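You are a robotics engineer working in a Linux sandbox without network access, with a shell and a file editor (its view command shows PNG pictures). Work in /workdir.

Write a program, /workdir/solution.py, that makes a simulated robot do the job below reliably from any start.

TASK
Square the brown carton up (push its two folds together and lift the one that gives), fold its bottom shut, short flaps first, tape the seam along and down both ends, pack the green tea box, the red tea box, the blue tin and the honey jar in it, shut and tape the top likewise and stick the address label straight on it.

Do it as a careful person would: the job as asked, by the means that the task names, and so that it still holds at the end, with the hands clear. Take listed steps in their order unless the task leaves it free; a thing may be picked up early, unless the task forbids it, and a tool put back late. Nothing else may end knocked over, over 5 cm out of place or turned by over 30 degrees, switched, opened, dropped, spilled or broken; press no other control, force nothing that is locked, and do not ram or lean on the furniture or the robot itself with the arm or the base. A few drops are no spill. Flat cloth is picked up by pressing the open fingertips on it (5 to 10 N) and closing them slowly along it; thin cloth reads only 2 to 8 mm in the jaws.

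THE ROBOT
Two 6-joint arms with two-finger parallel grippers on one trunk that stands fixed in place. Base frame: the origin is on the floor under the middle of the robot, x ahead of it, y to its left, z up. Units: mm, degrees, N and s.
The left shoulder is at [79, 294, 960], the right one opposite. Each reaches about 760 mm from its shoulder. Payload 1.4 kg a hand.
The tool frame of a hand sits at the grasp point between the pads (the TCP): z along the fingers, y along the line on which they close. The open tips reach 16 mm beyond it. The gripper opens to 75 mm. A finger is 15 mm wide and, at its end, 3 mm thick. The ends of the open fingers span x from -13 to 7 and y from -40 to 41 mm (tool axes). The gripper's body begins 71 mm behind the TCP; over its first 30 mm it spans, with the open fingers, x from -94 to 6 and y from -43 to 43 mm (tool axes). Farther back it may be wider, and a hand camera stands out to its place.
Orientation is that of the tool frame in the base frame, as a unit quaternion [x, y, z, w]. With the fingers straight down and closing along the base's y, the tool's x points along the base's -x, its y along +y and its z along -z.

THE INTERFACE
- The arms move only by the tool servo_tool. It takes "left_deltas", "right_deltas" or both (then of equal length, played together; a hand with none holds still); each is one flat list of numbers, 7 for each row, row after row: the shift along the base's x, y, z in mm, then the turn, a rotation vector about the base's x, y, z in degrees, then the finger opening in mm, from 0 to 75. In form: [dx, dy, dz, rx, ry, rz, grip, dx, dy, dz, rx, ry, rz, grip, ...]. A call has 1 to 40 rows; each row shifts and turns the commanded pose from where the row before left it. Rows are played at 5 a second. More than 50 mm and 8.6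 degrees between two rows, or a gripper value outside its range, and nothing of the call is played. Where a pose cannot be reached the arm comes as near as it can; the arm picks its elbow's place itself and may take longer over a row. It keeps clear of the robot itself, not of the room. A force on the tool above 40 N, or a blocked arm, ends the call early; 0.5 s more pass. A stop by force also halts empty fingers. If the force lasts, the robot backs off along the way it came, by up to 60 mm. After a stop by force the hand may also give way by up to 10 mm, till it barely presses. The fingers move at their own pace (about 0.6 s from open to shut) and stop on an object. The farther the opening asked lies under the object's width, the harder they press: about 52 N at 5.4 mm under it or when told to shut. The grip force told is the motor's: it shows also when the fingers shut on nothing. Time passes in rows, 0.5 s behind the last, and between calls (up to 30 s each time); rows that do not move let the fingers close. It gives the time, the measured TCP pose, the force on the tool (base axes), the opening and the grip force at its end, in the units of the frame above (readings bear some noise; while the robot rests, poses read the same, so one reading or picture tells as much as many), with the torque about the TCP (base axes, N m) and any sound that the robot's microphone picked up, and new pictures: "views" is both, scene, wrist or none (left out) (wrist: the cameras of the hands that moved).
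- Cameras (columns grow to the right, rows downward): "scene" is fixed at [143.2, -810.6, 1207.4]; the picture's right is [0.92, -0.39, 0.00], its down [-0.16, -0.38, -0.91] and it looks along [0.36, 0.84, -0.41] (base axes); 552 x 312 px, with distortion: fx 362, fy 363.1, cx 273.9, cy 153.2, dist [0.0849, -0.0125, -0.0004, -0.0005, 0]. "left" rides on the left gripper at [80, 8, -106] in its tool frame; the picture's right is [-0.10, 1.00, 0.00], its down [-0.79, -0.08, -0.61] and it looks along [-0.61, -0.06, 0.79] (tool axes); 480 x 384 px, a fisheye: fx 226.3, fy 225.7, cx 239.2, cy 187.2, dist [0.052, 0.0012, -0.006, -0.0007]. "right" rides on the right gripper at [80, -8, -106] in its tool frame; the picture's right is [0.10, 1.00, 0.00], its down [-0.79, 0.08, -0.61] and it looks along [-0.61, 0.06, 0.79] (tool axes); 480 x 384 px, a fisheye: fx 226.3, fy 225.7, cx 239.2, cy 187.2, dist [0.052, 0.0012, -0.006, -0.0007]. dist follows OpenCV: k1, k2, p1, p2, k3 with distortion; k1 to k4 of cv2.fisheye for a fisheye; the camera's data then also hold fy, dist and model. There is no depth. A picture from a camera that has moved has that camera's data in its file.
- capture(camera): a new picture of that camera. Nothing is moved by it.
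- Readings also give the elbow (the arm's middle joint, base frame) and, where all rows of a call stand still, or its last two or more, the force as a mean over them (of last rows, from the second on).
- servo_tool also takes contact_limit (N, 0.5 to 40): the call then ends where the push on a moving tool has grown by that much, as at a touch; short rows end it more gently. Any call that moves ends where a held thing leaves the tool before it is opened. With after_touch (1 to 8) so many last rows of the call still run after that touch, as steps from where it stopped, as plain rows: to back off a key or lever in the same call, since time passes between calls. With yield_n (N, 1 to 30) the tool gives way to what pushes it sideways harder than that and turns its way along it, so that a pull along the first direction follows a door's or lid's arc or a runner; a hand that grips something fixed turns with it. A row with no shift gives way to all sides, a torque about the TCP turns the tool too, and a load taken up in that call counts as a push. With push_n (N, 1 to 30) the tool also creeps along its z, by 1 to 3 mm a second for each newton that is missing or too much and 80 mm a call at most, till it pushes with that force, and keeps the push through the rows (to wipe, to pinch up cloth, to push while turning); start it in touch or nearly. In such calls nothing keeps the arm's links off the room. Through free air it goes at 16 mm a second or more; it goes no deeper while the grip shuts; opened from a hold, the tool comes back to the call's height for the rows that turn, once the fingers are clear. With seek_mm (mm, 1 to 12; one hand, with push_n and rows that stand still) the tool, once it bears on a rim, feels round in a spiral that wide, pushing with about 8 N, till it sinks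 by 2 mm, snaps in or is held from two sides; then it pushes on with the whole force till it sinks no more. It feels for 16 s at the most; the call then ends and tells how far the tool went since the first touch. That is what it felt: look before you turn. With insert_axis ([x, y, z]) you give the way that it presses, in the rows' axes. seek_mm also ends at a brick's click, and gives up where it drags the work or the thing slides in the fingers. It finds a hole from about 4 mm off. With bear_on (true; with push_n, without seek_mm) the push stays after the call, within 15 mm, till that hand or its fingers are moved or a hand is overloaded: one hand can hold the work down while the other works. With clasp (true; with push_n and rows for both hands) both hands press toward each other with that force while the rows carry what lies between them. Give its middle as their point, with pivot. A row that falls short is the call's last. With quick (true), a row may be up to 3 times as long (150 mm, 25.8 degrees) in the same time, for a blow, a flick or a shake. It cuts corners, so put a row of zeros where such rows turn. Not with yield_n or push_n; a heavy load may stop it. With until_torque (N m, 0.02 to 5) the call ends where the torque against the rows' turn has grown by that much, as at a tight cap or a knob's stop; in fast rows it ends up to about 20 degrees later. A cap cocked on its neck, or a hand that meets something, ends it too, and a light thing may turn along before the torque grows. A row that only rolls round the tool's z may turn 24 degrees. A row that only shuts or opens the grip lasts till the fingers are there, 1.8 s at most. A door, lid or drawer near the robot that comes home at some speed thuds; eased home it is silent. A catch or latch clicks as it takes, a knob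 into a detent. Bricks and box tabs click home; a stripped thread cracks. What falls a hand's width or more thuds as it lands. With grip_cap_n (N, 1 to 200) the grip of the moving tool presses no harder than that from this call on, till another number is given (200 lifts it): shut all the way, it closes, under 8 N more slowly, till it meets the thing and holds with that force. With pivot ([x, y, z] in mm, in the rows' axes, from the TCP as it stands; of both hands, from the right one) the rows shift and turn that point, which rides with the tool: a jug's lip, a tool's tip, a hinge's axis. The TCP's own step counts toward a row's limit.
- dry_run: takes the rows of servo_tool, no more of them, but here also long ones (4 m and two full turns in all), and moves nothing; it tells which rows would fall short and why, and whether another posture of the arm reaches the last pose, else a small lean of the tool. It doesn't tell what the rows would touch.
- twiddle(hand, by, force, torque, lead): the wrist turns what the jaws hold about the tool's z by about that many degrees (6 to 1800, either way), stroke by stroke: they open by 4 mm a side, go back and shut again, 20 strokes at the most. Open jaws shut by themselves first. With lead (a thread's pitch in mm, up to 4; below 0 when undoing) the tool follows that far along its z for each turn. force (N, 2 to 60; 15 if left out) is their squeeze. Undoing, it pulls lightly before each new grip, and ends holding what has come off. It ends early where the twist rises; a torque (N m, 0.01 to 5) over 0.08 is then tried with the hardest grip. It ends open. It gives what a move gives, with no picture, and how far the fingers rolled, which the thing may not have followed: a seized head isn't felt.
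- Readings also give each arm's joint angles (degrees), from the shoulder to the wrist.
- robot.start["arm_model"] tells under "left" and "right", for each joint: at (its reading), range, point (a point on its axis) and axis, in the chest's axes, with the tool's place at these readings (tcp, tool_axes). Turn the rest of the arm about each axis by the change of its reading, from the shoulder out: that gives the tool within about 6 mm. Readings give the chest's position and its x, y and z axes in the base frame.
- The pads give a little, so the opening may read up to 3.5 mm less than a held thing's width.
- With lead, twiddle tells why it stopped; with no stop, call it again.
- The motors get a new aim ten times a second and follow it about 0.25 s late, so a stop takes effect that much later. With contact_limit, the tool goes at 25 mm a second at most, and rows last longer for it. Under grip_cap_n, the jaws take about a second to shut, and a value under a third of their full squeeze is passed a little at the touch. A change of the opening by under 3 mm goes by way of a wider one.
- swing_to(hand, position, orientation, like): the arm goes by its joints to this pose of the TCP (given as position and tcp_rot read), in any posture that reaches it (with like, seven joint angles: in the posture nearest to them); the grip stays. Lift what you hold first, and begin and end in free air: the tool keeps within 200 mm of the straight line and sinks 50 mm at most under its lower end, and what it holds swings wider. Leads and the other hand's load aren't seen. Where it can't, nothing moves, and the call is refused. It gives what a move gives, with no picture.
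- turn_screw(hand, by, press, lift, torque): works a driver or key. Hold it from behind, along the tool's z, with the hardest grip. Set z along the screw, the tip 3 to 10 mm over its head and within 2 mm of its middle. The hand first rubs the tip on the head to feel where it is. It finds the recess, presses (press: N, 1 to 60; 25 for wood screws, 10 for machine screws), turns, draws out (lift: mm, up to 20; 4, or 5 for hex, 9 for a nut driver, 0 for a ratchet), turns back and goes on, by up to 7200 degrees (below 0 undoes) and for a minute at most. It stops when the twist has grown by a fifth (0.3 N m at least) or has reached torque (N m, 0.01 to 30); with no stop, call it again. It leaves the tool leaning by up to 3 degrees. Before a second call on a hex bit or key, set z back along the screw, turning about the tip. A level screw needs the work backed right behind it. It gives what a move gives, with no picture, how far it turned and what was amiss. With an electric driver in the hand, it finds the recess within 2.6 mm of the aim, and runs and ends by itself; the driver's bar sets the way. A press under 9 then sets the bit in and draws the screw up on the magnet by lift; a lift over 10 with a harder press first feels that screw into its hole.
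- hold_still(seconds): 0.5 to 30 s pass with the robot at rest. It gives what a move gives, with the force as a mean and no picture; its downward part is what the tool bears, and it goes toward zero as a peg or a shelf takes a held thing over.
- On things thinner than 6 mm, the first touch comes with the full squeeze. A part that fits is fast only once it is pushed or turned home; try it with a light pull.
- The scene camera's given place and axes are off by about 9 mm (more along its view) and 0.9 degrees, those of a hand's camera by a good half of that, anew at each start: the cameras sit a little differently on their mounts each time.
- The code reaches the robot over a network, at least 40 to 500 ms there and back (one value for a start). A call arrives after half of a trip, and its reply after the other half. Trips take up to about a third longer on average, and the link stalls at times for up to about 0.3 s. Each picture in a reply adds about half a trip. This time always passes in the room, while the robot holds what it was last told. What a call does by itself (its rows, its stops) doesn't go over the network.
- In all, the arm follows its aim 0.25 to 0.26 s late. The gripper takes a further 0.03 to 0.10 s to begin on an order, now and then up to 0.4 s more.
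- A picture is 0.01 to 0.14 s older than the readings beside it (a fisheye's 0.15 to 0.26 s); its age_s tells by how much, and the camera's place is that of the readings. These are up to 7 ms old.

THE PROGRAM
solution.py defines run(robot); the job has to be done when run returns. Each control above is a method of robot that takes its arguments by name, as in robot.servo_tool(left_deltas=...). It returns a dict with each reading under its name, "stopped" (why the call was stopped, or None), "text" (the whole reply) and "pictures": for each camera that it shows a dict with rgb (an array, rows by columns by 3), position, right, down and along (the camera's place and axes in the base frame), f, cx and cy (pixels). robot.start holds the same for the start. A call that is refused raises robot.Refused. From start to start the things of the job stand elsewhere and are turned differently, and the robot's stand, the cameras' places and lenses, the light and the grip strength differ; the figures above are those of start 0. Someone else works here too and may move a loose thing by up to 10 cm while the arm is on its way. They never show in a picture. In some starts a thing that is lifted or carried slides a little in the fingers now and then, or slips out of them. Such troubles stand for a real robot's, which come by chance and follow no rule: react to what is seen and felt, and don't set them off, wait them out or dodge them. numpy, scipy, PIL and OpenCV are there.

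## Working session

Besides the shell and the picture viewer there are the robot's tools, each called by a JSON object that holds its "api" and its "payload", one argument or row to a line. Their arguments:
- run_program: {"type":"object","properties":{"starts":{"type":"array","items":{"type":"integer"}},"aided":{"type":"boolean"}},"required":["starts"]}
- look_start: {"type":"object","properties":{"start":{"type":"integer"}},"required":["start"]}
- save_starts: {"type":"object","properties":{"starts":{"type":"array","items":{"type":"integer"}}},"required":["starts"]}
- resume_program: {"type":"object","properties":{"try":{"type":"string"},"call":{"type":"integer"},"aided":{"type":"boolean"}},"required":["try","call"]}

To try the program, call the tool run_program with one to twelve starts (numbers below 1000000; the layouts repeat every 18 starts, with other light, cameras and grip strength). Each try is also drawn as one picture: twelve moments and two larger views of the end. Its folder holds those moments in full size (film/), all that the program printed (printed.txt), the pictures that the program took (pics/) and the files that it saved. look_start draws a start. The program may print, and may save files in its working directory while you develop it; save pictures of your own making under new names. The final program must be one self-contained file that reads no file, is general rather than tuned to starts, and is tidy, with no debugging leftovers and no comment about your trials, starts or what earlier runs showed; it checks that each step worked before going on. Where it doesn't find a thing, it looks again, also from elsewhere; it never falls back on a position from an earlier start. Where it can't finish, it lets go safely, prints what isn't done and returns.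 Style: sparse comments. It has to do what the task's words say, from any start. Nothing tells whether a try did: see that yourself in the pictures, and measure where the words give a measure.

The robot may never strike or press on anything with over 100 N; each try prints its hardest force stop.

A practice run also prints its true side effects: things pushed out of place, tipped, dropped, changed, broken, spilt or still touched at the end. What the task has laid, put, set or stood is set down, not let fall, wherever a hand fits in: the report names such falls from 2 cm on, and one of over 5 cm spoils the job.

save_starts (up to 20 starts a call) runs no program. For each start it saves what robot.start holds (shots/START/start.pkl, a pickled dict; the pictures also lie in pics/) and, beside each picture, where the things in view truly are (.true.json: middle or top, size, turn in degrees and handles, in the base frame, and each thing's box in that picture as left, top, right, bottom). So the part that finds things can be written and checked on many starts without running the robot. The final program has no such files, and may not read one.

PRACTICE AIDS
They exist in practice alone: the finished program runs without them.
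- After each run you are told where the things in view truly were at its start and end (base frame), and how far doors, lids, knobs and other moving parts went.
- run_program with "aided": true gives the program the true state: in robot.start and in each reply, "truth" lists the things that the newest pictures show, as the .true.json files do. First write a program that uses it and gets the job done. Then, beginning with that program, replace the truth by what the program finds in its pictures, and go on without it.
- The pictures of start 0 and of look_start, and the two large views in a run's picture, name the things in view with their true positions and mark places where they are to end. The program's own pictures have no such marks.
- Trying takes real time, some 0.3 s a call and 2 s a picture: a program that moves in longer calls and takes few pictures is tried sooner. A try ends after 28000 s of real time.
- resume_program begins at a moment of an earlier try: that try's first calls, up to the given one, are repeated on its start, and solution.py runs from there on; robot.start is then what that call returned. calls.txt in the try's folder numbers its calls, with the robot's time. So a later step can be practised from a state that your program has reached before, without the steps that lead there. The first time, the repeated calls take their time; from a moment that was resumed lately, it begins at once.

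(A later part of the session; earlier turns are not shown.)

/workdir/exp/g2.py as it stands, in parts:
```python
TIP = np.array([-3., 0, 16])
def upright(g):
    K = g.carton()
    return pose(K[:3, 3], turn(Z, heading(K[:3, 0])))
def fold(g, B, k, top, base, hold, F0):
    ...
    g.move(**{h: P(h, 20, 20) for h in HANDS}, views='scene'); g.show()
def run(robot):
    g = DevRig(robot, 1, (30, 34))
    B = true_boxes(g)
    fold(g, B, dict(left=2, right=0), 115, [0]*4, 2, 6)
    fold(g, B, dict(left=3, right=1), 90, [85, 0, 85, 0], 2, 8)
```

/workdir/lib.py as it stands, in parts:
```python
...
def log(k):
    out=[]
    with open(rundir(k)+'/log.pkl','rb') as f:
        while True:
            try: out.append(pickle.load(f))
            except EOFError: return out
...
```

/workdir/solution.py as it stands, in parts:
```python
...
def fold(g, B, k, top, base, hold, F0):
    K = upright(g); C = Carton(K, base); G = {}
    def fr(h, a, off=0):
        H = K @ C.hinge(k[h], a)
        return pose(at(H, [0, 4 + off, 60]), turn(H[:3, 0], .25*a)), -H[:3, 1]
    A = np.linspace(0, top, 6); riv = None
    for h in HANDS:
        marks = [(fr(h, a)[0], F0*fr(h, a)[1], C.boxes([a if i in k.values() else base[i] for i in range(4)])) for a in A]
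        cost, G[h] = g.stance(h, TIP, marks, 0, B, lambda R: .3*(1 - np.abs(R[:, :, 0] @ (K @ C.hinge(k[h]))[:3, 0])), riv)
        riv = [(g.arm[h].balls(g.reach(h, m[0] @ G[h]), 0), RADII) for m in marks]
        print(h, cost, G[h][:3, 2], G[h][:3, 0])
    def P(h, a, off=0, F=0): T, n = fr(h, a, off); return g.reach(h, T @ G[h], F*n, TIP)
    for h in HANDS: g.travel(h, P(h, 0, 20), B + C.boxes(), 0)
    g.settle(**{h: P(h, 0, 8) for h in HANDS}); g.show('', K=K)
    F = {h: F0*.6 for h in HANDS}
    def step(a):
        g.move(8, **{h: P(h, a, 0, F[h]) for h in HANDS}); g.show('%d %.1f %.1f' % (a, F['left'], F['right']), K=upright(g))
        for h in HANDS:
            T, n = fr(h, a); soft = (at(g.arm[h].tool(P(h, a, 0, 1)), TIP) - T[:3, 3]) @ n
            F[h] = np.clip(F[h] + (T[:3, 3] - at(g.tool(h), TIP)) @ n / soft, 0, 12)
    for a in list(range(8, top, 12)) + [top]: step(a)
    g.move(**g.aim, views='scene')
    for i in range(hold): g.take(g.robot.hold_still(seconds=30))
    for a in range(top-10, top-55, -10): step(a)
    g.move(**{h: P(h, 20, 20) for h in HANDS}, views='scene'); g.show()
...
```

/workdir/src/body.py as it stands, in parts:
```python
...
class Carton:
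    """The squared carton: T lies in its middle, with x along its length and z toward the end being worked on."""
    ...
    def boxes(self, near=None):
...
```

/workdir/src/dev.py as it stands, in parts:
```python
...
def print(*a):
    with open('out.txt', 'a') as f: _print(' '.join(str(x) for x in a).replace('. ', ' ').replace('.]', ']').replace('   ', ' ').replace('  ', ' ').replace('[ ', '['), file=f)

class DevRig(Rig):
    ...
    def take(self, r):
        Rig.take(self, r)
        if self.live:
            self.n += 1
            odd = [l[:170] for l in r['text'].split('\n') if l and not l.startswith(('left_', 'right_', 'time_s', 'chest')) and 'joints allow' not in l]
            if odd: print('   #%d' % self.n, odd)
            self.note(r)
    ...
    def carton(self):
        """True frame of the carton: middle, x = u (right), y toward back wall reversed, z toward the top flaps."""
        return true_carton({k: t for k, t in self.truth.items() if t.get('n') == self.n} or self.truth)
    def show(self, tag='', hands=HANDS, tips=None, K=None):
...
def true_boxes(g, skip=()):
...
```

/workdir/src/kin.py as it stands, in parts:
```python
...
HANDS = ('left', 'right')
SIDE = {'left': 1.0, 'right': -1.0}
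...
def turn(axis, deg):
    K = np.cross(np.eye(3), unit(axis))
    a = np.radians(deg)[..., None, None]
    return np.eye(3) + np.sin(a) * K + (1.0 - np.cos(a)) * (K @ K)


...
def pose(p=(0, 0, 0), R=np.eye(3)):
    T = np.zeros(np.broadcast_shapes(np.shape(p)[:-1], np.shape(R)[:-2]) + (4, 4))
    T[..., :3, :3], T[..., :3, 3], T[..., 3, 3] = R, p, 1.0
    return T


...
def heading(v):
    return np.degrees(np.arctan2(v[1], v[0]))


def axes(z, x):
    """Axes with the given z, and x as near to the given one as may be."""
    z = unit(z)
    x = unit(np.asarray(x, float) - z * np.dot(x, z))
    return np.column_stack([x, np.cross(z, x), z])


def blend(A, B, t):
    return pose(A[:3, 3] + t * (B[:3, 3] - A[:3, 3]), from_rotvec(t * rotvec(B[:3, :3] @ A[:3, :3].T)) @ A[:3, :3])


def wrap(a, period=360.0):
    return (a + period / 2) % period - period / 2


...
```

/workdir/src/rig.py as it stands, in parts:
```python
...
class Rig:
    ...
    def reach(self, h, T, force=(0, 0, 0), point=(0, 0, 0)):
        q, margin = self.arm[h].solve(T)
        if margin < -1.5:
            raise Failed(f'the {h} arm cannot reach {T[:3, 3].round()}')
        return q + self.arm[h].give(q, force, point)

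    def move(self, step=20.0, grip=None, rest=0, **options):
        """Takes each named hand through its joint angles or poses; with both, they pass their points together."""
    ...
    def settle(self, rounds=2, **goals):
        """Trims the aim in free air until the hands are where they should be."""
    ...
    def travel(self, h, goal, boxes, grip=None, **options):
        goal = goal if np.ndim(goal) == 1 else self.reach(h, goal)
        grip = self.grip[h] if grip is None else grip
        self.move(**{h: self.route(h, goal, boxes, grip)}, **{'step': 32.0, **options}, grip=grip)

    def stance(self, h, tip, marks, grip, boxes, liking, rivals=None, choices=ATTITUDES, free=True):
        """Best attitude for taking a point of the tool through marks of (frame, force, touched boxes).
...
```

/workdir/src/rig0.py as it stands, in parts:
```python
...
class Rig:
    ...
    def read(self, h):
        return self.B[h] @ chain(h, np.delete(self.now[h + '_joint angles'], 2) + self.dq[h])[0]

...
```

```bash
cd /workdir && python - <<'E'
s=open('exp/g2.py').read()
s=s[:s.index('def run')]+'''
def carry(g, B, C, path, driver=None, up=0, F=7):
    G = {}; K = path[0]
    def fr(h, T, off=0):
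        A = T @ pose([-SIDE[h]*(113.5 + off), 0, up])
        return A if h == driver else pose(A[:3, 3], turn(Z, .5*wrap(heading(T[:3, 0]) - heading(K[:3, 0]))))
    for h in HANDS:
        s = SIDE[h]
        ch = np.array([turn(X, phi) @ axes(s*X, Y) @ turn(Y, tau) for phi in range(0, 360, 15) for tau in range(-45, 40, 5)])
        marks = [(fr(h, T), s*F*T[:3, 0], Carton(T, C.near, C.far).boxes()) for T in path]
        if h == driver: cost, G[h] = g.stance(h, TIP, marks, 70, B, lambda R: .2*np.abs(R[:, 2, 1]) + .5*(1 - s*R[:,0,2]), choices=ch, free=False)
        else: cost, G[h] = g.stance(h, TIP, marks, 0, B, lambda R: 1 - s*R[:, :, 2] @ K[:3, 0])
        print(h, round(cost, 2), (fr(h,K) @ G[h])[:3, 2], (fr(h,K) @ G[h])[:3, 0])
    def P(h, T, off=0, F=0): return g.reach(h, fr(h, T, off) @ G[h], SIDE[h]*F*T[:3, 0], TIP)
    for h in HANDS: g.travel(h, P(h, K, 20), B + C.boxes(), 70*(h == driver))
    g.settle(**{h: P(h, K, 12) for h in HANDS})
    g.move(6, **{h: [P(h, K, 3), P(h, K, 3, F)] for h in HANDS})
    g.move(12, **{h: [P(h, T, 3, F) for T in path[1:]] for h in HANDS})
    g.move(6, **{h: [P(h, path[-1], 3), P(h, path[-1], 25)] for h in HANDS}); g.show('carried', K=g.carton())
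'''
open('exp/lib1.py','w').write(s)
open('exp/g2.py','w').write('''
def run(robot):
    g = DevRig(robot, 1, (30, 34))
    B = true_boxes(g); K = upright(g); K1 = pose([410, -170, 866], turn(Z, -45))
    carry(g, B, Carton(K), [K] + [pose([0,0,10]) @ blend(K, K1, t) for t in np.linspace(0, 1, 6)] + [K1], up=30, F=5)
    if hasattr(robot, 'fake'): g.carton = lambda: K1
    fold(g, B, dict(left=2, right=0), 115, [0]*4, 2, 6)
    fold(g, B, dict(left=1, right=3), 90, [85, 0, 85, 0], 2, 8)
''')
E
./mk exp/lib1.py exp/g2.py && time python fake.py 1 30 34
```

```text
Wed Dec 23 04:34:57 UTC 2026
left 0.04 [0 -1 -0.2] [0 0.2 -1 ]
right 0.72 [0.5 0.8 -0.4] [0.4 0.2 0.9]
left 0.22629681179122102 [0.4 -0.7 -0.6] [0.1 0.7 -0.7]
right 10.805780351002365 [0.1 0.8 -0.6] [-0.4 -0.5 -0.8]
left 0.11269035938858714 [0 -0.9 -0.5] [-0.6 0.4 -0.7]
right 3.787302248368096e-05 [0.6 0.6 -0.5] [-0.7 0.7 0 ]
real	0m4.679s
user	0m4.458s
sys	0m0.281s
```

```bash
cd /workdir && cat > exp/g2.py <<'E'

def run(robot):
    g = DevRig(robot, 1, (30, 34))
    B = true_boxes(g)
    fold(g, B, dict(left=2, right=0), 115, [0]*4, 2, 6)
    K = upright(g); K1 = pose([410, -170, 866], turn(Z, -45))
    carry(g, B, Carton(K, [70,0,70,0]), [K] + [pose([0,0,10]) @ blend(K, K1, t) for t in np.linspace(0, 1, 6)] + [K1], up=30, F=5)
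    if hasattr(robot, 'fake'): g.carton = lambda: K1
    fold(g, B, dict(left=1, right=3), 90, [85, 0, 85, 0], 2, 8)
E
./mk exp/lib1.py exp/g2.py && python fake.py 1 30 34; grep -c . solution.py
```

```text
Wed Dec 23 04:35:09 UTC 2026
left 0.437543822638708 [0.2 -0.7 -0.7] [-0.9 -0.5 0.2]
right 0.24054926884653238 [0.3 0.7 -0.7] [-0.6 -0.4 -0.7]
left 0.04 [0 -1 -0.2] [-0 0.2 -1 ]
right 0.69 [0.5 0.8 -0.4] [0.4 0.2 0.9]
left 0.11302221863771386 [0 -0.8 -0.5] [-0.5 0.4 -0.7]
right 0.00012662344984644134 [0.6 0.6 -0.4] [-0.7 0.7 0 ]
483
```

{"api": "resume_program", "payload": {
  "try": "runs/030_start1",
  "call": 34,
  "aided": true
}}

```text
start 1: the program crashed; ended at 240 s after 43 calls; force stops 1, the hardest at 42 N; side effects: parcel front bottom is still touched; parcel back bottom is still touched; picture: runs/032_start1/film.png
truly, at the start (base frame, mm): brown carton middle [440.0, -215.0, 742.0], turned -95.0 degrees; green tea box middle [342.0, 27.0, 760.0], turned -152.0 degrees; brown carton inside top [395.0, -211.0, 818.0], turned -95.0 degrees; red tea box middle [365.0, 185.0, 760.0], turned -87.0 degrees; blue tin middle [459.0, 51.0, 760.0], turned 12.0 degrees; honey jar middle [484.0, 183.0, 760.0], turned 153.0 degrees; address label middle [583.0, 72.0, 815.0], turned -76.0 degrees; brown carton left bottom flap middle [358.0, -173.0, 748.0], turned to 0.0 degrees (shut 90.0, open 0.0); brown carton front bottom flap middle [351.0, -208.0, 742.0], turned to 0.0 degrees (shut 90.0, open 0.0); brown carton left wall middle [443.0, -180.0, 748.0], turned to 2.0 degrees (shut 90.0, open 0.0); brown carton back bottom flap middle [339.0, -357.0, 751.0], turned to 0.0 degrees (shut 90.0, open 0.0); brown carton left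 top flap middle [527.0, -187.0, 748.0], turned to 0.0 degrees (shut 90.0, open 0.0); brown carton back wall middle [428.0, -364.0, 751.0], turned to 178.0 degrees (shut 90.0, open 0.0); brown carton right bottom flap middle [340.0, -393.0, 744.0], turned to -0.0 degrees (shut 90.0, open 0.0); brown carton right wall middle [425.0, -400.0, 744.0], turned to 2.0 degrees (shut 90.0, open 0.0); brown carton back top flap middle [516.0, -372.0, 751.0], turned to 0.0 degrees (shut 90.0, open 0.0)
truly, at the end (base frame, mm): brown carton middle [377.0, -199.0, 869.0], turned -48.0 degrees; green tea box middle [342.0, 27.0, 760.0], turned -152.0 degrees; red tea box middle [365.0, 185.0, 760.0], turned -87.0 degrees; blue tin middle [459.0, 51.0, 760.0], turned 12.0 degrees; honey jar middle [484.0, 183.0, 760.0], turned 153.0 degrees; address label middle [583.0, 72.0, 815.0], turned -76.0 degrees; brown carton back bottom flap middle [491.0, -97.0, 953.0], turned to 6.4 degrees (shut 90.0, open 0.0); brown carton front bottom flap middle [383.0, -194.0, 957.0], turned to 7.4 degrees (shut 90.0, open 0.0); brown carton left bottom flap middle [385.0, -89.0, 928.0], turned to 68.0 degrees (shut 90.0, open 0.0); brown carton right bottom flap middle [486.0, -203.0, 925.0], turned to 72.8 degrees (shut 90.0, open 0.0); brown carton left wall middle [360.0, -64.0, 867.0], turned to 90.1 degrees (shut 90.0, open 0.0); brown carton right wall middle [509.0, -231.0, 867.0], turned to 90.1 degrees (shut 90.0, open 0.0); brown carton front top flap middle [375.0, -202.0, 780.0], turned to -1.5 degrees (shut 90.0, open 0.0); brown carton left top flap middle [358.0, -66.0, 782.0], turned to -0.4 degrees (shut 90.0, open 0.0); brown carton right top flap middle [507.0, -233.0, 782.0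], turned to 0.4 degrees (shut 90.0, open 0.0); label feeder middle [608.0, 79.0, 777.0], turned -76.0 degrees
truly, parts that move: brown carton left bottom flap turns from 90 (shut) to 0 (open) degrees: 0 at the start, 0 to 112.2 on the way, 68 at the end; brown carton front bottom flap turns from 90 (shut) to 0 (open) degrees: 0 at the start, -1.4 to 8.2 on the way, 7.4 at the end; brown carton left wall turns from 90 (shut) to 0 (open) degrees: 2 at the start, 2 to 90.2 on the way, 90.1 at the end; brown carton back bottom flap turns from 90 (shut) to 0 (open) degrees: 0 at the start, -1.8 to 7.4 on the way, 6.4 at the end; brown carton left top flap turns from 90 (shut) to 0 (open) degrees: 0 at the start, -0.4 to 0 on the way, -0.4 at the end; brown carton back wall turns from 90 (shut) to 0 (open) degrees: 178 at the start, 89.7 to 178 on the way, 89.9 at the end; brown carton right bottom flap turns from 90 (shut) to 0 (open) degrees: -0 at the start, -0 to 121.2 on the way, 72.8 at the end; brown carton right wall turns from 90 (shut) to 0 (open) degrees: 2 at the start, 2 to 90.2 on the way, 90.1 at the end
Traceback (most recent call last):
  File "solution.py", line 582, in run
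    fold(g, B, dict(left=1, right=3), 90, [85, 0, 85, 0], 2, 8)
    ~~~~^^^^^^^^^^^^^^^^^^^^^^^^^^^^^^^^^^^^^^^^^^^^^^^^^^^^^^^
  File "solution.py", line 550, in fold
    for a in list(range(8, top, 12)) + [top]: step(a)
                                              ~~~~^^^
  File "solution.py", line 546, in step
    g.move(8, **{h: P(h, a, 0, F[h]) for h in HANDS}); g.show('%d %.1f %.1f' % (a, F['left'], F['right']), K=upright(g))
    ~~~~~~^^^^^^^^^^^^^^^^^^^^^^^^^^^^^^^^^^^^^^^^^^^
  File "solution.py", line 337, in move
    self.play(rows[k:k + 40], dict(options, views=views if k + 40 >= len(rows) else 'none'))
    ~~~~~~~~~^^^^^^^^^^^^^^^^^^^^^^^^^^^^^^^^^^^^^^^^^^^^^^^^^^^^^^^^^^^^^^^^^^^^^^^^^^^^^^^
  File "solution.py", line 354, in play
    raise Failed('a move was cut short')
<run_path>.Failed: a move was cut short
```

```bash
cd /workdir && ./last | cut -c1-170 && ./pv 4 .9 '0[5-9]*_scene'
```

```text
runs/032_start1 04:38:03
left 0.437543822638708 [0.2 -0.7 -0.7] [-0.9 -0.5 0.2]
right 0.24054926884653238 [0.3 0.7 -0.7] [-0.6 -0.4 -0.7]
#38 t108 | l [-124 -1 108] F[-1 1 0] | r [124 0 106] F[3 -2 0] | C [416 -177 866] y-97 up-90 lw86
#39 t109 8 3.6 3.6 | l [-106 -1 108] F[0 3 1] | r [101 -2 106] F[-3 -3 -0] | C [415 -178 867] y-96 up-90 lb11 lw86 rb11
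#40 t110 20 2.8 2.3 | l [-100 -1 106] F[1 2 2] | r [97 -1 105] F[0 -5 2] | C [417 -179 866] y-96 up-90 lb16 lw86 rb15
#41 t111 32 3.8 3.7 | l [-85 -3 100] F[-2 6 2] | r [83 -1 100] F[-0 -4 1] | C [417 -179 866] y-96 up-90 lb30 lw86 rb29
#42 t112 44 3.6 4.1 | l [-74 -3 94] F[2 3 2] | r [73 0 93] F[2 -3 3] | C [417 -179 866] y-96 up-90 lb41 lw86 rb41
#43 t114 56 3.5 4.7 | l [-66 -4 84] F[-3 6 2] | r [64 1 85] F[0 -4 3] | C [417 -179 866] y-96 up-90 lb53 lw86 rb52
#44 t115 68 3.4 5.4 | l [-59 -4 73] F[-0 2 2] | r [56 1 72] F[3 -4 6] | C [417 -179 866] y-96 up-90 bb-2 lb65 lw87 rb68
#45 t116 80 3.3 4.8 | l [-54 -4 60] F[-3 3 2] | r [53 1 60] F[0 -0 4] | C [417 -178 866] y-97 up-90 lb77 lw87 rb81
#46 t117 92 3.0 4.5 | l [-52 -4 48] F[-2 2 2] | r [53 1 47] F[4 -1 5] | C [417 -178 866] y-97 up-90 lb88 lw88 rb96
#47 t118 104 2.8 3.8 | l [-54 -2 37] F[-4 3 2] | r [55 1 35] F[1 0 4] | C [417 -178 866] y-97 up-90 lb98 lw88 rb108
#48 t119 115 2.9 3.2 | l [-57 -2 26] F[-5 5 1] | r [56 -0 25] F[-1 1 3] | C [417 -178 866] y-97 up-90 lb110 lw88 rb119
#52 t182 105 3.0 3.0 | l [-58 -2 28] F[3 -3 2] | r [52 -5 31] F[0 1 1] | C [417 -179 866] y-97 up-90 lb110 lw88 rb112
#53 t183 95 1.9 1.6 | l [-55 -2 41] F[2 -2 1] | r [50 -5 44] F[1 -0 1] | C [417 -179 866] y-97 up-90 lb96 lw88 rb99
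#54 t184 85 1.2 1.0 | l [-55 -2 53] F[1 -2 1] | r [50 -4 55] F[1 1 0] | C [417 -179 866] y-97 up-90 lb85 lw88 rb87
#55 t186 75 0.6 0.7 | l [-56 -3 65] F[5 -4 1] | r [53 -3 65] F[2 0 0] | C [417 -179 866] y-97 up-90 lb75 lw88 rb77
#56 t187 65 0.3 0.2 | l [-61 -2 74] F[2 -2 0] | r [58 -1 75] F[0 0 -0] | C [417 -179 866] y-97 up-90 lb67 lw88 rb73
#57 t188 | l [428 -66 979] F[4 -3 1] | r [402 -291 977] F[-2 1 -1] | C [417 -179 866] y-97 up-90 lb67 lw88 rb73
left 0.04 [0 -1 -0.2] [-0 0.2 -1 ]
right 0.69 [0.5 0.8 -0.4] [0.4 0.2 0.9]
#65 t209 carried | l [-137 3 -32] F[0 0 -1] | r [140 4 -28] F[-5 4 0] | C [412 -165 866] y-44 up-90 lb67 lw87 rb73
left 0.11302221863771386 [0 -0.8 -0.5] [-0.5 0.4 -0.7]
right 0.00012662344984644134 [0.6 0.6 -0.4] [-0.7 0.7 0 ]
#71 t230 | l [-0 88 113] F[-0 -0 -0] | r [-0 -89 109] F[2 -0 -0] | C [410 -170 866] y-45 up90 lb67 lw87 rb73
#72 t232 8 4.8 4.8 | l [-4 69 114] F[2 5 2] | r [1 -72 112] F[-5 -5 1] | C [410 -170 866] y-45 up90 bb7 fb6 lb67 lw90 rb73
#73 t234 20 4.4 4.1 | l [0 78 112] F[11 2 4] | r [2 -61 112] F[-7 -4 2] | C [410 -170 866] y-45 up90 bb7 fb7 lb67 lw90 rb73
#74 t235 32 7.2 8.5 | l [1 86 108] F[1 13 2] | r [3 -50 111] F[-10 -9 6] | C [410 -170 866] y-45 up90 bb6 fb8 ft-2 lb67 lw90 rb73
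#75 t237 44 12.0 12.0 | l [2 95 102] F[5 18 9] | r [4 -39 110] F[-12 -11 14] | C [410 -170 866] y-45 up90 bb6 fb8 ft-7 lb68 lw90 rb73
#76 t238 56 12.0 12.0 | l [5 99 92] F[15 12 13] | r [4 -35 105] F[-17 -18 19] | C [410 -170 866] y-45 up90 bb7 fb8 ft-3 lb68 lw90 rb73
 #77 ['stops so far: 1, the hardest at 42 N', 'stopped in row 3 (right hand): the force on the tool passed its limit at 42 N (the readings are from after the stop); the c
```

```bash
cd /workdir
sed -i 's/115, \[0\]\*4, 2, 6/137, [0]*4, 0, 4.5/; s/85, 0\], 2, 8/85, 0], 0, 7/' exp/g2.py && sed -i "s/g.show('%d %.1f %.1f' % (a, F\['left'\], F\['right'\]), K=upright(g))/g.show('%d %.1f %.1f' % (a, F['left'], F['right']), [])/" exp/lib1.py && ./mk exp/lib1.py exp/g2.py && python fake.py 1 30 34
```

```text
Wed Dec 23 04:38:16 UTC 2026
left 3.8647260675632777 [0.4 -0.6 -0.7] [-0.9 -0.3 -0.2]
right 1.7790383301149144 [0.3 0.6 -0.7] [-0.8 -0.3 -0.6]
left 0.04 [0 -1 -0.2] [-0 0.2 -1 ]
right 0.69 [0.5 0.8 -0.4] [0.4 0.2 0.9]
left 0.11269035938858714 [0 -0.9 -0.5] [-0.6 0.4 -0.7]
right 3.787302248368096e-05 [0.6 0.6 -0.5] [-0.7 0.7 0 ]
```

{"api": "resume_program", "payload": {
  "try": "runs/030_start1",
  "call": 34,
  "aided": true
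}}

```text
start 1: the program crashed; ended at 173 s after 42 calls; force stops 0; side effects: parcel front bottom is still touched; parcel back bottom is still touched; picture: runs/033_start1/film.png
truly, at the start (base frame, mm): brown carton middle [440.0, -215.0, 742.0], turned -95.0 degrees; green tea box middle [342.0, 27.0, 760.0], turned -152.0 degrees; brown carton inside top [395.0, -211.0, 818.0], turned -95.0 degrees; red tea box middle [365.0, 185.0, 760.0], turned -87.0 degrees; blue tin middle [459.0, 51.0, 760.0], turned 12.0 degrees; honey jar middle [484.0, 183.0, 760.0], turned 153.0 degrees; address label middle [583.0, 72.0, 815.0], turned -76.0 degrees; brown carton left bottom flap middle [358.0, -173.0, 748.0], turned to 0.0 degrees (shut 90.0, open 0.0); brown carton front bottom flap middle [351.0, -208.0, 742.0], turned to 0.0 degrees (shut 90.0, open 0.0); brown carton left wall middle [443.0, -180.0, 748.0], turned to 2.0 degrees (shut 90.0, open 0.0); brown carton back bottom flap middle [339.0, -357.0, 751.0], turned to 0.0 degrees (shut 90.0, open 0.0); brown carton left top flap middle [527.0, -187.0, 748.0], turned to 0.0 degrees (shut 90.0, open 0.0); brown carton back wall middle [428.0, -364.0, 751.0], turned to 178.0 degrees (shut 90.0, open 0.0); brown carton right bottom flap middle [340.0, -393.0, 744.0], turned to -0.0 degrees (shut 90.0, open 0.0); brown carton right wall middle [425.0, -400.0, 744.0], turned to 2.0 degrees (shut 90.0, open 0.0); brown carton back top flap middle [516.0, -372.0, 751.0], turned to 0.0 degrees (shut 90.0, open 0.0)
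truly, at the end (base frame, mm): brown carton middle [376.0, -199.0, 868.0], turned -47.0 degrees; green tea box middle [342.0, 27.0, 760.0], turned -152.0 degrees; red tea box middle [365.0, 185.0, 760.0], turned -87.0 degrees; blue tin middle [459.0, 51.0, 760.0], turned 12.0 degrees; honey jar middle [484.0, 183.0, 760.0], turned 153.0 degrees; address label middle [583.0, 72.0, 815.0], turned -76.0 degrees; brown carton back bottom flap middle [485.0, -96.0, 953.0], turned to 7.8 degrees (shut 90.0, open 0.0); brown carton front bottom flap middle [382.0, -193.0, 956.0], turned to 9.9 degrees (shut 90.0, open 0.0); brown carton left bottom flap middle [381.0, -91.0, 923.0], turned to 75.1 degrees (shut 90.0, open 0.0); brown carton right bottom flap middle [484.0, -200.0, 922.0], turned to 75.6 degrees (shut 90.0, open 0.0); brown carton left wall middle [355.0, -65.0, 866.0], turned to 89.7 degrees (shut 90.0, open 0.0); brown carton right wall middle [508.0, -228.0, 866.0], turned to 89.7 degrees (shut 90.0, open 0.0); brown carton front top flap middle [373.0, -201.0, 779.0], turned to -0.9 degrees (shut 90.0, open 0.0); brown carton left top flap middle [353.0, -67.0, 781.0], turned to -0.2 degrees (shut 90.0, open 0.0); brown carton right top flap middle [507.0, -229.0, 781.0], turned to 0.3 degrees (shut 90.0, open 0.0); label feeder middle [608.0, 79.0, 777.0], turned -76.0 degrees
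truly, parts that move: brown carton left bottom flap turns from 90 (shut) to 0 (open) degrees: 0 at the start, 0 to 129.3 on the way, 75.1 at the end; brown carton front bottom flap turns from 90 (shut) to 0 (open) degrees: 0 at the start, -2 to 11 on the way, 9.9 at the end; brown carton left wall turns from 90 (shut) to 0 (open) degrees: 2 at the start, 2 to 90 on the way, 89.7 at the end; brown carton back bottom flap turns from 90 (shut) to 0 (open) degrees: 0 at the start, -2.2 to 10.6 on the way, 7.8 at the end; brown carton left top flap turns from 90 (shut) to 0 (open) degrees: 0 at the start, -0.2 to 0 on the way, -0.2 at the end; brown carton back wall turns from 90 (shut) to 0 (open) degrees: 178 at the start, 90 to 178 on the way, 90.3 at the end; brown carton right bottom flap turns from 90 (shut) to 0 (open) degrees: -0 at the start, -0 to 138.2 on the way, 75.6 at the end; brown carton right wall turns from 90 (shut) to 0 (open) degrees: 2 at the start, 2 to 90 on the way, 89.7 at the end
Traceback (most recent call last):
  File "solution.py", line 582, in run
    fold(g, B, dict(left=1, right=3), 90, [85, 0, 85, 0], 0, 7)
    ~~~~^^^^^^^^^^^^^^^^^^^^^^^^^^^^^^^^^^^^^^^^^^^^^^^^^^^^^^^
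  File "solution.py", line 550, in fold
    for a in list(range(8, top, 12)) + [top]: step(a)
                                              ~~~~^^^
  File "solution.py", line 546, in step
    g.move(8, **{h: P(h, a, 0, F[h]) for h in HANDS}); g.show('%d %.1f %.1f' % (a, F['left'], F['right']), [])
    ~~~~~~^^^^^^^^^^^^^^^^^^^^^^^^^^^^^^^^^^^^^^^^^^^
  File "solution.py", line 337, in move
    self.play(rows[k:k + 40], dict(options, views=views if k + 40 >= len(rows) else 'none'))
    ~~~~~~~~~^^^^^^^^^^^^^^^^^^^^^^^^^^^^^^^^^^^^^^^^^^^^^^^^^^^^^^^^^^^^^^^^^^^^^^^^^^^^^^^
  File "solution.py", line 354, in play
    raise Failed('a move was cut short')
<run_path>.Failed: a move was cut short
```

```bash
cd /workdir && ./last | cut -c1-170 && ./pv 4 .9 '0[5-9]*_scene'
```

```text
runs/033_start1 04:40:00
left 3.8647260675632777 [0.4 -0.6 -0.7] [-0.9 -0.3 -0.2]
right 1.7790383301149144 [0.3 0.6 -0.7] [-0.8 -0.3 -0.6]
#39 t108 | l [-123 -0 107] F[-1 -0 -1] | r [124 -1 106] F[1 0 -0] | C [416 -177 866] y-97 up-90 lw86
#40 t109 8 2.7 2.7 | C [415 -180 866] y-96 up-90 lb9 lw86 rb9
#41 t110 20 2.1 2.4 | C [416 -180 866] y-96 up-90 lb12 lw86 rb16
#42 t112 32 3.5 3.7 | C [416 -180 866] y-96 up-90 lb23 lw86 rb29
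#43 t113 44 4.9 4.3 | C [416 -180 866] y-96 up-90 lb41 lw86 rb41
#44 t114 56 4.7 4.8 | C [416 -180 866] y-96 up-90 lb54 lw86 rb54
#45 t115 68 4.6 4.5 | C [416 -180 866] y-97 up-90 bb-2 fb-2 lb64 lw86 rb65
#46 t116 80 4.8 4.9 | C [416 -180 866] y-97 up-90 lb80 lw87 rb80
#47 t117 92 4.6 4.4 | C [415 -180 866] y-97 up-90 lb100 lw87 rb95
#48 t118 104 3.3 3.4 | C [415 -180 866] y-97 up-90 lb108 lw87 rb107
#49 t119 116 2.8 2.7 | C [415 -180 866] y-97 up-90 lb118 lw87 rb119
#50 t120 128 2.5 2.4 | C [415 -180 866] y-97 up-90 lb128 lw87 rb129
#51 t121 137 2.4 2.5 | C [415 -180 866] y-97 up-90 lb129 lw87 rb138
#53 t123 127 3.1 2.5 | C [415 -180 866] y-97 up-90 lb129 lw87 rb132
#54 t124 117 2.7 1.6 | C [415 -180 866] y-97 up-90 lb127 lw87 rb120
#55 t125 107 1.3 1.3 | C [415 -180 866] y-97 up-90 lb112 lw87 rb109
#56 t126 97 0.6 1.2 | C [416 -180 866] y-97 up-90 lb99 lw88 rb99
#57 t127 87 0.2 0.9 | C [416 -180 866] y-97 up-90 lb88 lw88 rb89
#58 t129 | l [429 -64 977] F[4 -4 2] | r [401 -291 979] F[-4 2 -2] | C [416 -180 866] y-97 up-90 lb74 lw88 rb76
left 0.04 [0 -1 -0.2] [0 0.2 -1 ]
right 0.7 [0.5 0.8 -0.4] [0.4 0.2 0.9]
#66 t150 carried | l [-136 3 -31] F[1 -1 -1] | r [141 3 -28] F[-4 2 -0] | C [411 -166 866] y-44 up-90 lb74 lw87 rb75
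left 0.11302221863771386 [0 -0.8 -0.5] [-0.5 0.4 -0.7]
right 0.00012662344984644134 [0.6 0.6 -0.4] [-0.7 0.7 0 ]
#71 t164 | l [0 89 110] F[1 -1 0] | r [0 -89 110] F[0 -0 -1] | C [410 -170 866] y-45 up90 lb74 lw87 rb75
#72 t166 8 4.2 4.2 | C [410 -170 866] y-45 up90 bb8 fb8 lb74 lw89 rb75
#73 t167 20 3.4 5.2 | C [410 -170 866] y-45 up90 bb10 bt4 fb10 lb74 lw90 rb75
#74 t168 32 5.4 7.8 | C [410 -170 866] y-45 up90 bb10 bt10 fb11 lb74 lw90 rb75
#75 t170 44 9.7 12.0 | C [410 -170 866] y-45 up90 bb11 bt16 fb11 ft-5 lb75 lw90 rb76
 #76 ['stops so far: 1', 'stopped in row 5 (left hand): the arm was blocked (hand on something outside); the commanded pose is now the measured one']
```

```bash
cd /workdir && cat > exp/g3.py <<'E'

def run(robot):
    g = DevRig(robot, 1, (33, 51))
    L = []
    with open('/workdir/runs/033_start1/log.pkl', 'rb') as f:
        for i in range(26): L.append(pickle.load(f))
    L = {e['n']: e for e in L}
    def go(ns): g.move(10, **{h: [L[n]['aim'][h] for n in ns] for h in HANDS})
    def up(): go([53,54,55,56,57,44]); g.show('up', [])
    def dn(): go([46,47,48,49,50,51]); g.show('dn', [])
    def hold(n, s=30):
        for i in range(n): g.take(robot.hold_still(seconds=s))
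        g.show('held', [])
    up()
    for i in range(3): dn(); up()
    dn(); hold(1, 10); up()
    dn(); hold(1); up()
    dn(); hold(5); up(); hold(1)
    for i in range(3): dn(); up()
E
./mk exp/lib1.py exp/g3.py && python fake.py 1 33 51
```

```text
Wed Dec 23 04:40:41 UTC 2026
```

{"api": "resume_program", "payload": {
  "try": "runs/033_start1",
  "call": 51,
  "aided": true
}}

```text
start 1: the program ran to its end; ended at 409 s after 27 calls; force stops 0; side effects: none; picture: runs/034_start1/film.png
truly, at the start (base frame, mm): brown carton middle [440.0, -215.0, 742.0], turned -95.0 degrees; green tea box middle [342.0, 27.0, 760.0], turned -152.0 degrees; brown carton inside top [395.0, -211.0, 818.0], turned -95.0 degrees; red tea box middle [365.0, 185.0, 760.0], turned -87.0 degrees; blue tin middle [459.0, 51.0, 760.0], turned 12.0 degrees; honey jar middle [484.0, 183.0, 760.0], turned 153.0 degrees; address label middle [583.0, 72.0, 815.0], turned -76.0 degrees; brown carton left bottom flap middle [358.0, -173.0, 748.0], turned to 0.0 degrees (shut 90.0, open 0.0); brown carton front bottom flap middle [351.0, -208.0, 742.0], turned to 0.0 degrees (shut 90.0, open 0.0); brown carton left wall middle [443.0, -180.0, 748.0], turned to 2.0 degrees (shut 90.0, open 0.0); brown carton back bottom flap middle [339.0, -357.0, 751.0], turned to 0.0 degrees (shut 90.0, open 0.0); brown carton left top flap middle [527.0, -187.0, 748.0], turned to 0.0 degrees (shut 90.0, open 0.0); brown carton back wall middle [428.0, -364.0, 751.0], turned to 178.0 degrees (shut 90.0, open 0.0); brown carton right bottom flap middle [340.0, -393.0, 744.0], turned to -0.0 degrees (shut 90.0, open 0.0); brown carton right wall middle [425.0, -400.0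, 744.0], turned to 2.0 degrees (shut 90.0, open 0.0); brown carton back top flap middle [516.0, -372.0, 751.0], turned to 0.0 degrees (shut 90.0, open 0.0)
truly, at the end (base frame, mm): brown carton middle [347.0, -168.0, 866.0], turned -99.0 degrees; green tea box middle [342.0, 27.0, 760.0], turned -152.0 degrees; brown carton inside top [422.0, -181.0, 911.0], turned -99.0 degrees; red tea box middle [365.0, 185.0, 760.0], turned -87.0 degrees; blue tin middle [459.0, 51.0, 760.0], turned 12.0 degrees; honey jar middle [484.0, 183.0, 760.0], turned 153.0 degrees; address label middle [583.0, 72.0, 815.0], turned -76.0 degrees; brown carton right bottom flap middle [411.0, -254.0, 916.0], turned to 86.6 degrees (shut 90.0, open 0.0); brown carton left bottom flap middle [434.0, -109.0, 918.0], turned to 82.5 degrees (shut 90.0, open 0.0); brown carton front bottom flap middle [346.0, -168.0, 955.0], turned to -0.7 degrees (shut 90.0, open 0.0); brown carton left wall middle [440.0, -71.0, 866.0], turned to 89.2 degrees (shut 90.0, open 0.0); brown carton right wall middle [405.0, -292.0, 866.0], turned to 89.2 degrees (shut 90.0, open 0.0); brown carton back bottom flap middle [499.0, -195.0, 955.0], turned to -1.1 degrees (shut 90.0, open 0.0); brown carton back wall middle [498.0, -195.0, 866.0], turned to 90.8 degrees (shut 90.0, open 0.0); brown carton left top flap middle [440.0, -71.0, 782.0], turned to -0.0 degrees (shut 90.0, open 0.0); brown carton right top flap middle [404.0, -292.0, 782.0], turned to 0.0 degrees (shut 90.0, open 0.0)
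truly, parts that move: brown carton left bottom flap turns from 90 (shut) to 0 (open) degrees: 0 at the start, 0 to 136.4 on the way, 82.5 at the end; brown carton front bottom flap turns from 90 (shut) to 0 (open) degrees: 0 at the start, -2 to 0 on the way, -0.7 at the end; brown carton left wall turns from 90 (shut) to 0 (open) degrees: 2 at the start, 2 to 89.2 on the way, 89.2 at the end; brown carton back bottom flap turns from 90 (shut) to 0 (open) degrees: 0 at the start, -2.2 to 0 on the way, -1.1 at the end; brown carton left top flap turns from 90 (shut) to 0 (open) degrees: 0 at the start, 0 to 0 on the way, -0 at the end; brown carton back wall turns from 90 (shut) to 0 (open) degrees: 178 at the start, 90.8 to 178 on the way, 90.8 at the end; brown carton right bottom flap turns from 90 (shut) to 0 (open) degrees: -0 at the start, -0 to 142.7 on the way, 86.6 at the end; brown carton right wall turns from 90 (shut) to 0 (open) degrees: 2 at the start, 2 to 89.2 on the way, 89.2 at the end
```

```bash
cd /workdir && ./last | sed 's/| C.*up-90//'
```

```text
runs/034_start1 04:45:41
#52 t125 up  lb76 lw87 rb72
#53 t128 dn  lb132 lw88 rb139
#54 t131 up  lb77 lw88 rb76
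#55 t134 dn  lb134 lw88 rb139
#56 t138 up  lb78 lw88 rb79
#57 t141 dn  lb134 lw88 rb140
#58 t145 up  lb79 lw88 rb81
#59 t148 dn  lb135 lw88 rb140
#60 t158 held  lb135 lw88 rb140
#61 t162 up  lb82 lw88 rb84
#62 t165 dn  lb135 lw88 rb143
#63 t195 held  lb135 lw88 rb143
#64 t199 up  lb82 lw88 rb86
#65 t202 dn  lb136 lw89 rb142
#70 t355 held  lb136 lw89 rb142
#71 t359 up  lb82 lw89 rb86
#72 t389 held  lb82 lw89 rb86
#73 t392 dn  lb136 lw89 rb142
#74 t396 up  lb82 lw89 rb86
#75 t399 dn  lb135 lw89 rb142
#76 t402 up  lb82 lw89 rb86
#77 t405 dn  lb135 lw89 rb142
#78 t409 up  lb82 lw89 rb87
```

```bash
cd /workdir
cat > exp/g3.py <<'E'

def run(robot):
    g = DevRig(robot, 1, (33, 51))
    L = []
    with open('/workdir/runs/033_start1/log.pkl', 'rb') as f:
        for i in range(26): L.append(pickle.load(f))
    L = {e['n']: e for e in L}
    def go(ns): g.move(10, **{h: [L[n]['aim'][h] for n in ns] for h in HANDS})
    g.move(6, **{h: L[51]['aim'][h] + k*(L[51]['aim'][h] - L[49]['aim'][h]) for h, k in (('left', .25), ('right', .7))})
    g.take(robot.hold_still(seconds=12)); g.show('held', [])
    go([53,54,55,56,57,58]); g.show('up', [])
    B = true_boxes(g)
    K = upright(g); K1 = pose([410, -170, 866], turn(Z, -45))
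    carry(g, B, Carton(K, [70,0,70,0]), [K] + [pose([0,0,10]) @ blend(K, K1, t) for t in np.linspace(0, 1, 6)] + [K1], up=30, F=5)
    if hasattr(robot, 'fake'): g.carton = lambda: K1
    fold(g, B, dict(left=1, right=3), 90, [85, 0, 85, 0], 1, 7)
E
sed -i 's/hold_still(seconds=30)/hold_still(seconds=10)/; s/soft, 0, 12)/soft, 0, 9)/' exp/lib1.py; ./mk exp/lib1.py exp/g3.py && python fake.py 1 33 51
```

```text
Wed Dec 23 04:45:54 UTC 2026
left 0.04 [0 -1 -0.2] [-0 0.2 -1 ]
right 0.65 [0.5 0.8 -0.4] [0.5 0.2 0.9]
left 0.11753833049392759 [0 -0.9 -0.5] [-0.7 0.4 -0.6]
right 2.709999182093359e-06 [0.6 0.6 -0.5] [-0.7 0.7 -0 ]
```

{"api": "resume_program", "payload": {
  "try": "runs/033_start1",
  "call": 51,
  "aided": true
}}

```text
start 1: the program crashed; ended at 187 s after 24 calls; force stops 1, the hardest at 40 N; side effects: parcel front bottom is still touched; parcel back bottom is still touched; picture: runs/035_start1/film.png
truly, at the start (base frame, mm): brown carton middle [440.0, -215.0, 742.0], turned -95.0 degrees; green tea box middle [342.0, 27.0, 760.0], turned -152.0 degrees; brown carton inside top [395.0, -211.0, 818.0], turned -95.0 degrees; red tea box middle [365.0, 185.0, 760.0], turned -87.0 degrees; blue tin middle [459.0, 51.0, 760.0], turned 12.0 degrees; honey jar middle [484.0, 183.0, 760.0], turned 153.0 degrees; address label middle [583.0, 72.0, 815.0], turned -76.0 degrees; brown carton left bottom flap middle [358.0, -173.0, 748.0], turned to 0.0 degrees (shut 90.0, open 0.0); brown carton front bottom flap middle [351.0, -208.0, 742.0], turned to 0.0 degrees (shut 90.0, open 0.0); brown carton left wall middle [443.0, -180.0, 748.0], turned to 2.0 degrees (shut 90.0, open 0.0); brown carton back bottom flap middle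 [339.0, -357.0, 751.0], turned to 0.0 degrees (shut 90.0, open 0.0); brown carton left top flap middle [527.0, -187.0, 748.0], turned to 0.0 degrees (shut 90.0, open 0.0); brown carton back wall middle [428.0, -364.0, 751.0], turned to 178.0 degrees (shut 90.0, open 0.0); brown carton right bottom flap middle [340.0, -393.0, 744.0], turned to -0.0 degrees (shut 90.0, open 0.0); brown carton right wall middle [425.0, -400.0, 744.0], turned to 2.0 degrees (shut 90.0, open 0.0); brown carton back top flap middle [516.0, -372.0, 751.0], turned to 0.0 degrees (shut 90.0, open 0.0)
truly, at the end (base frame, mm): brown carton middle [356.0, -228.0, 866.0], turned -45.0 degrees; green tea box middle [342.0, 27.0, 760.0], turned -152.0 degrees; brown carton inside top [410.0, -174.0, 911.0], turned -45.0 degrees; red tea box middle [365.0, 185.0, 760.0], turned -87.0 degrees; blue tin middle [459.0, 51.0, 760.0], turned 12.0 degrees; honey jar middle [484.0, 183.0, 760.0], turned 153.0 degrees; address label middle [583.0, 72.0, 815.0], turned -76.0 degrees; brown carton back bottom flap middle [461.0, -122.0, 955.0], turned to 7.1 degrees (shut 90.0, open 0.0); brown carton front bottom flap middle [383.0, -201.0, 920.0], turned to 85.7 degrees (shut 90.0, open 0.0); brown carton right bottom flap middle [462.0, -225.0, 911.0], turned to 92.7 degrees (shut 90.0, open 0.0); brown carton left bottom flap middle [358.0, -122.0, 914.0], turned to 89.4 degrees (shut 90.0, open 0.0); brown carton back wall middle [464.0, -119.0, 867.0], turned to 90.1 degrees (shut 90.0, open 0.0); brown carton right wall middle [489.0, -252.0, 866.0], turned to 89.9 degrees (shut 90.0, open 0.0); brown carton left wall middle [331.0, -95.0, 866.0], turned to 89.9 degrees (shut 90.0, open 0.0);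 brown carton front top flap middle [358.0, -225.0, 778.0], turned to 5.4 degrees (shut 90.0, open 0.0); brown carton right top flap middle [489.0, -252.0, 782.0], turned to 0.0 degrees (shut 90.0, open 0.0)
truly, parts that move: brown carton left bottom flap turns from 90 (shut) to 0 (open) degrees: 0 at the start, 0 to 130.5 on the way, 89.4 at the end; brown carton front bottom flap turns from 90 (shut) to 0 (open) degrees: 0 at the start, -1.5 to 85.8 on the way, 85.7 at the end; brown carton left wall turns from 90 (shut) to 0 (open) degrees: 2 at the start, 2 to 92.4 on the way, 89.9 at the end; brown carton back bottom flap turns from 90 (shut) to 0 (open) degrees: 0 at the start, -1.5 to 10.9 on the way, 7.1 at the end; brown carton left top flap turns from 90 (shut) to 0 (open) degrees: 0 at the start, 0 to 0 on the way, -0 at the end; brown carton back wall turns from 90 (shut) to 0 (open) degrees: 178 at the start, 87.6 to 178 on the way, 90.1 at the end; brown carton right bottom flap turns from 90 (shut) to 0 (open) degrees: -0 at the start, -0 to 152.7 on the way, 92.7 at the end; brown carton right wall turns from 90 (shut) to 0 (open) degrees: 2 at the start, 2 to 92.4 on the way, 89.9 at the end
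Traceback (most recent call last):
  File "solution.py", line 589, in run
    fold(g, B, dict(left=1, right=3), 90, [85, 0, 85, 0], 1, 7)
    ~~~~^^^^^^^^^^^^^^^^^^^^^^^^^^^^^^^^^^^^^^^^^^^^^^^^^^^^^^^
  File "solution.py", line 550, in fold
    for a in list(range(8, top, 12)) + [top]: step(a)
                                              ~~~~^^^
  File "solution.py", line 546, in step
    g.move(8, **{h: P(h, a, 0, F[h]) for h in HANDS}); g.show('%d %.1f %.1f' % (a, F['left'], F['right']), [])
    ~~~~~~^^^^^^^^^^^^^^^^^^^^^^^^^^^^^^^^^^^^^^^^^^^
  File "solution.py", line 337, in move
    self.play(rows[k:k + 40], dict(options, views=views if k + 40 >= len(rows) else 'none'))
    ~~~~~~~~~^^^^^^^^^^^^^^^^^^^^^^^^^^^^^^^^^^^^^^^^^^^^^^^^^^^^^^^^^^^^^^^^^^^^^^^^^^^^^^^
  File "solution.py", line 354, in play
    raise Failed('a move was cut short')
<run_path>.Failed: a move was cut short
```

```bash
cd /workdir && ./last | cut -c1-150
```

```text
runs/035_start1 04:47:25
#53 t135 held | C [415 -180 866] y-97 up-90 lb130 lw87 rb153
#54 t140 up | C [416 -180 866] y-97 up-90 lb79 lw87 rb93
left 0.04 [0 -1 -0.2] [-0 0.2 -1 ]
right 0.66 [0.5 0.8 -0.4] [0.5 0.2 0.9]
#62 t160 carried | l [-135 1 -31] F[2 0 -1] | r [138 4 -26] F[-3 2 1] | C [411 -166 866] y-44 up-90 lb79 lw87 rb92
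left 0.11753833049392759 [0 -0.9 -0.5] [-0.7 0.4 -0.6]
right 2.709999182093359e-06 [0.6 0.6 -0.5] [-0.7 0.7 -0 ]
#67 t176 | l [-0 88 115] F[-6 2 -2] | r [1 -89 110] F[-0 -0 1] | C [410 -170 866] y-45 up90 lb79 lw87 rb92
#68 t178 8 4.2 4.2 | C [410 -170 866] y-45 up90 bb9 fb9 lb79 lw89 rb92
#69 t179 20 3.3 3.4 | C [410 -170 866] y-45 up90 bb11 bt2 fb15 lb79 lw90 rb92
#70 t181 32 4.7 5.2 | C [410 -170 866] y-45 up90 bb11 bt5 fb21 lb80 lw91 rb92
#71 t182 44 8.1 9.0 | C [410 -170 866] y-45 up90 bb6 bt7 fb28 ft-2 lb81 lw92 rb92
#72 t184 56 9.0 9.0 | C [410 -170 866] y-45 up90 bb2 bt8 fb36 ft-2 lb82 lw92 rb92
#73 t185 68 9.0 9.0 | C [410 -170 866] y-45 up90 bb5 bt11 fb38 ft-6 lb82 lw92 rb92
#74 t186 80 9.0 9.0 | C [410 -170 866] y-45 up90 bb9 bt13 fb42 ft-7 lb84 lw92 rb92
 #75 ['stops so far: 1, the hardest at 40 N', 'stopped in row 2 (right hand): the force on the tool passed its limit at 40 N (the readings are from af
```

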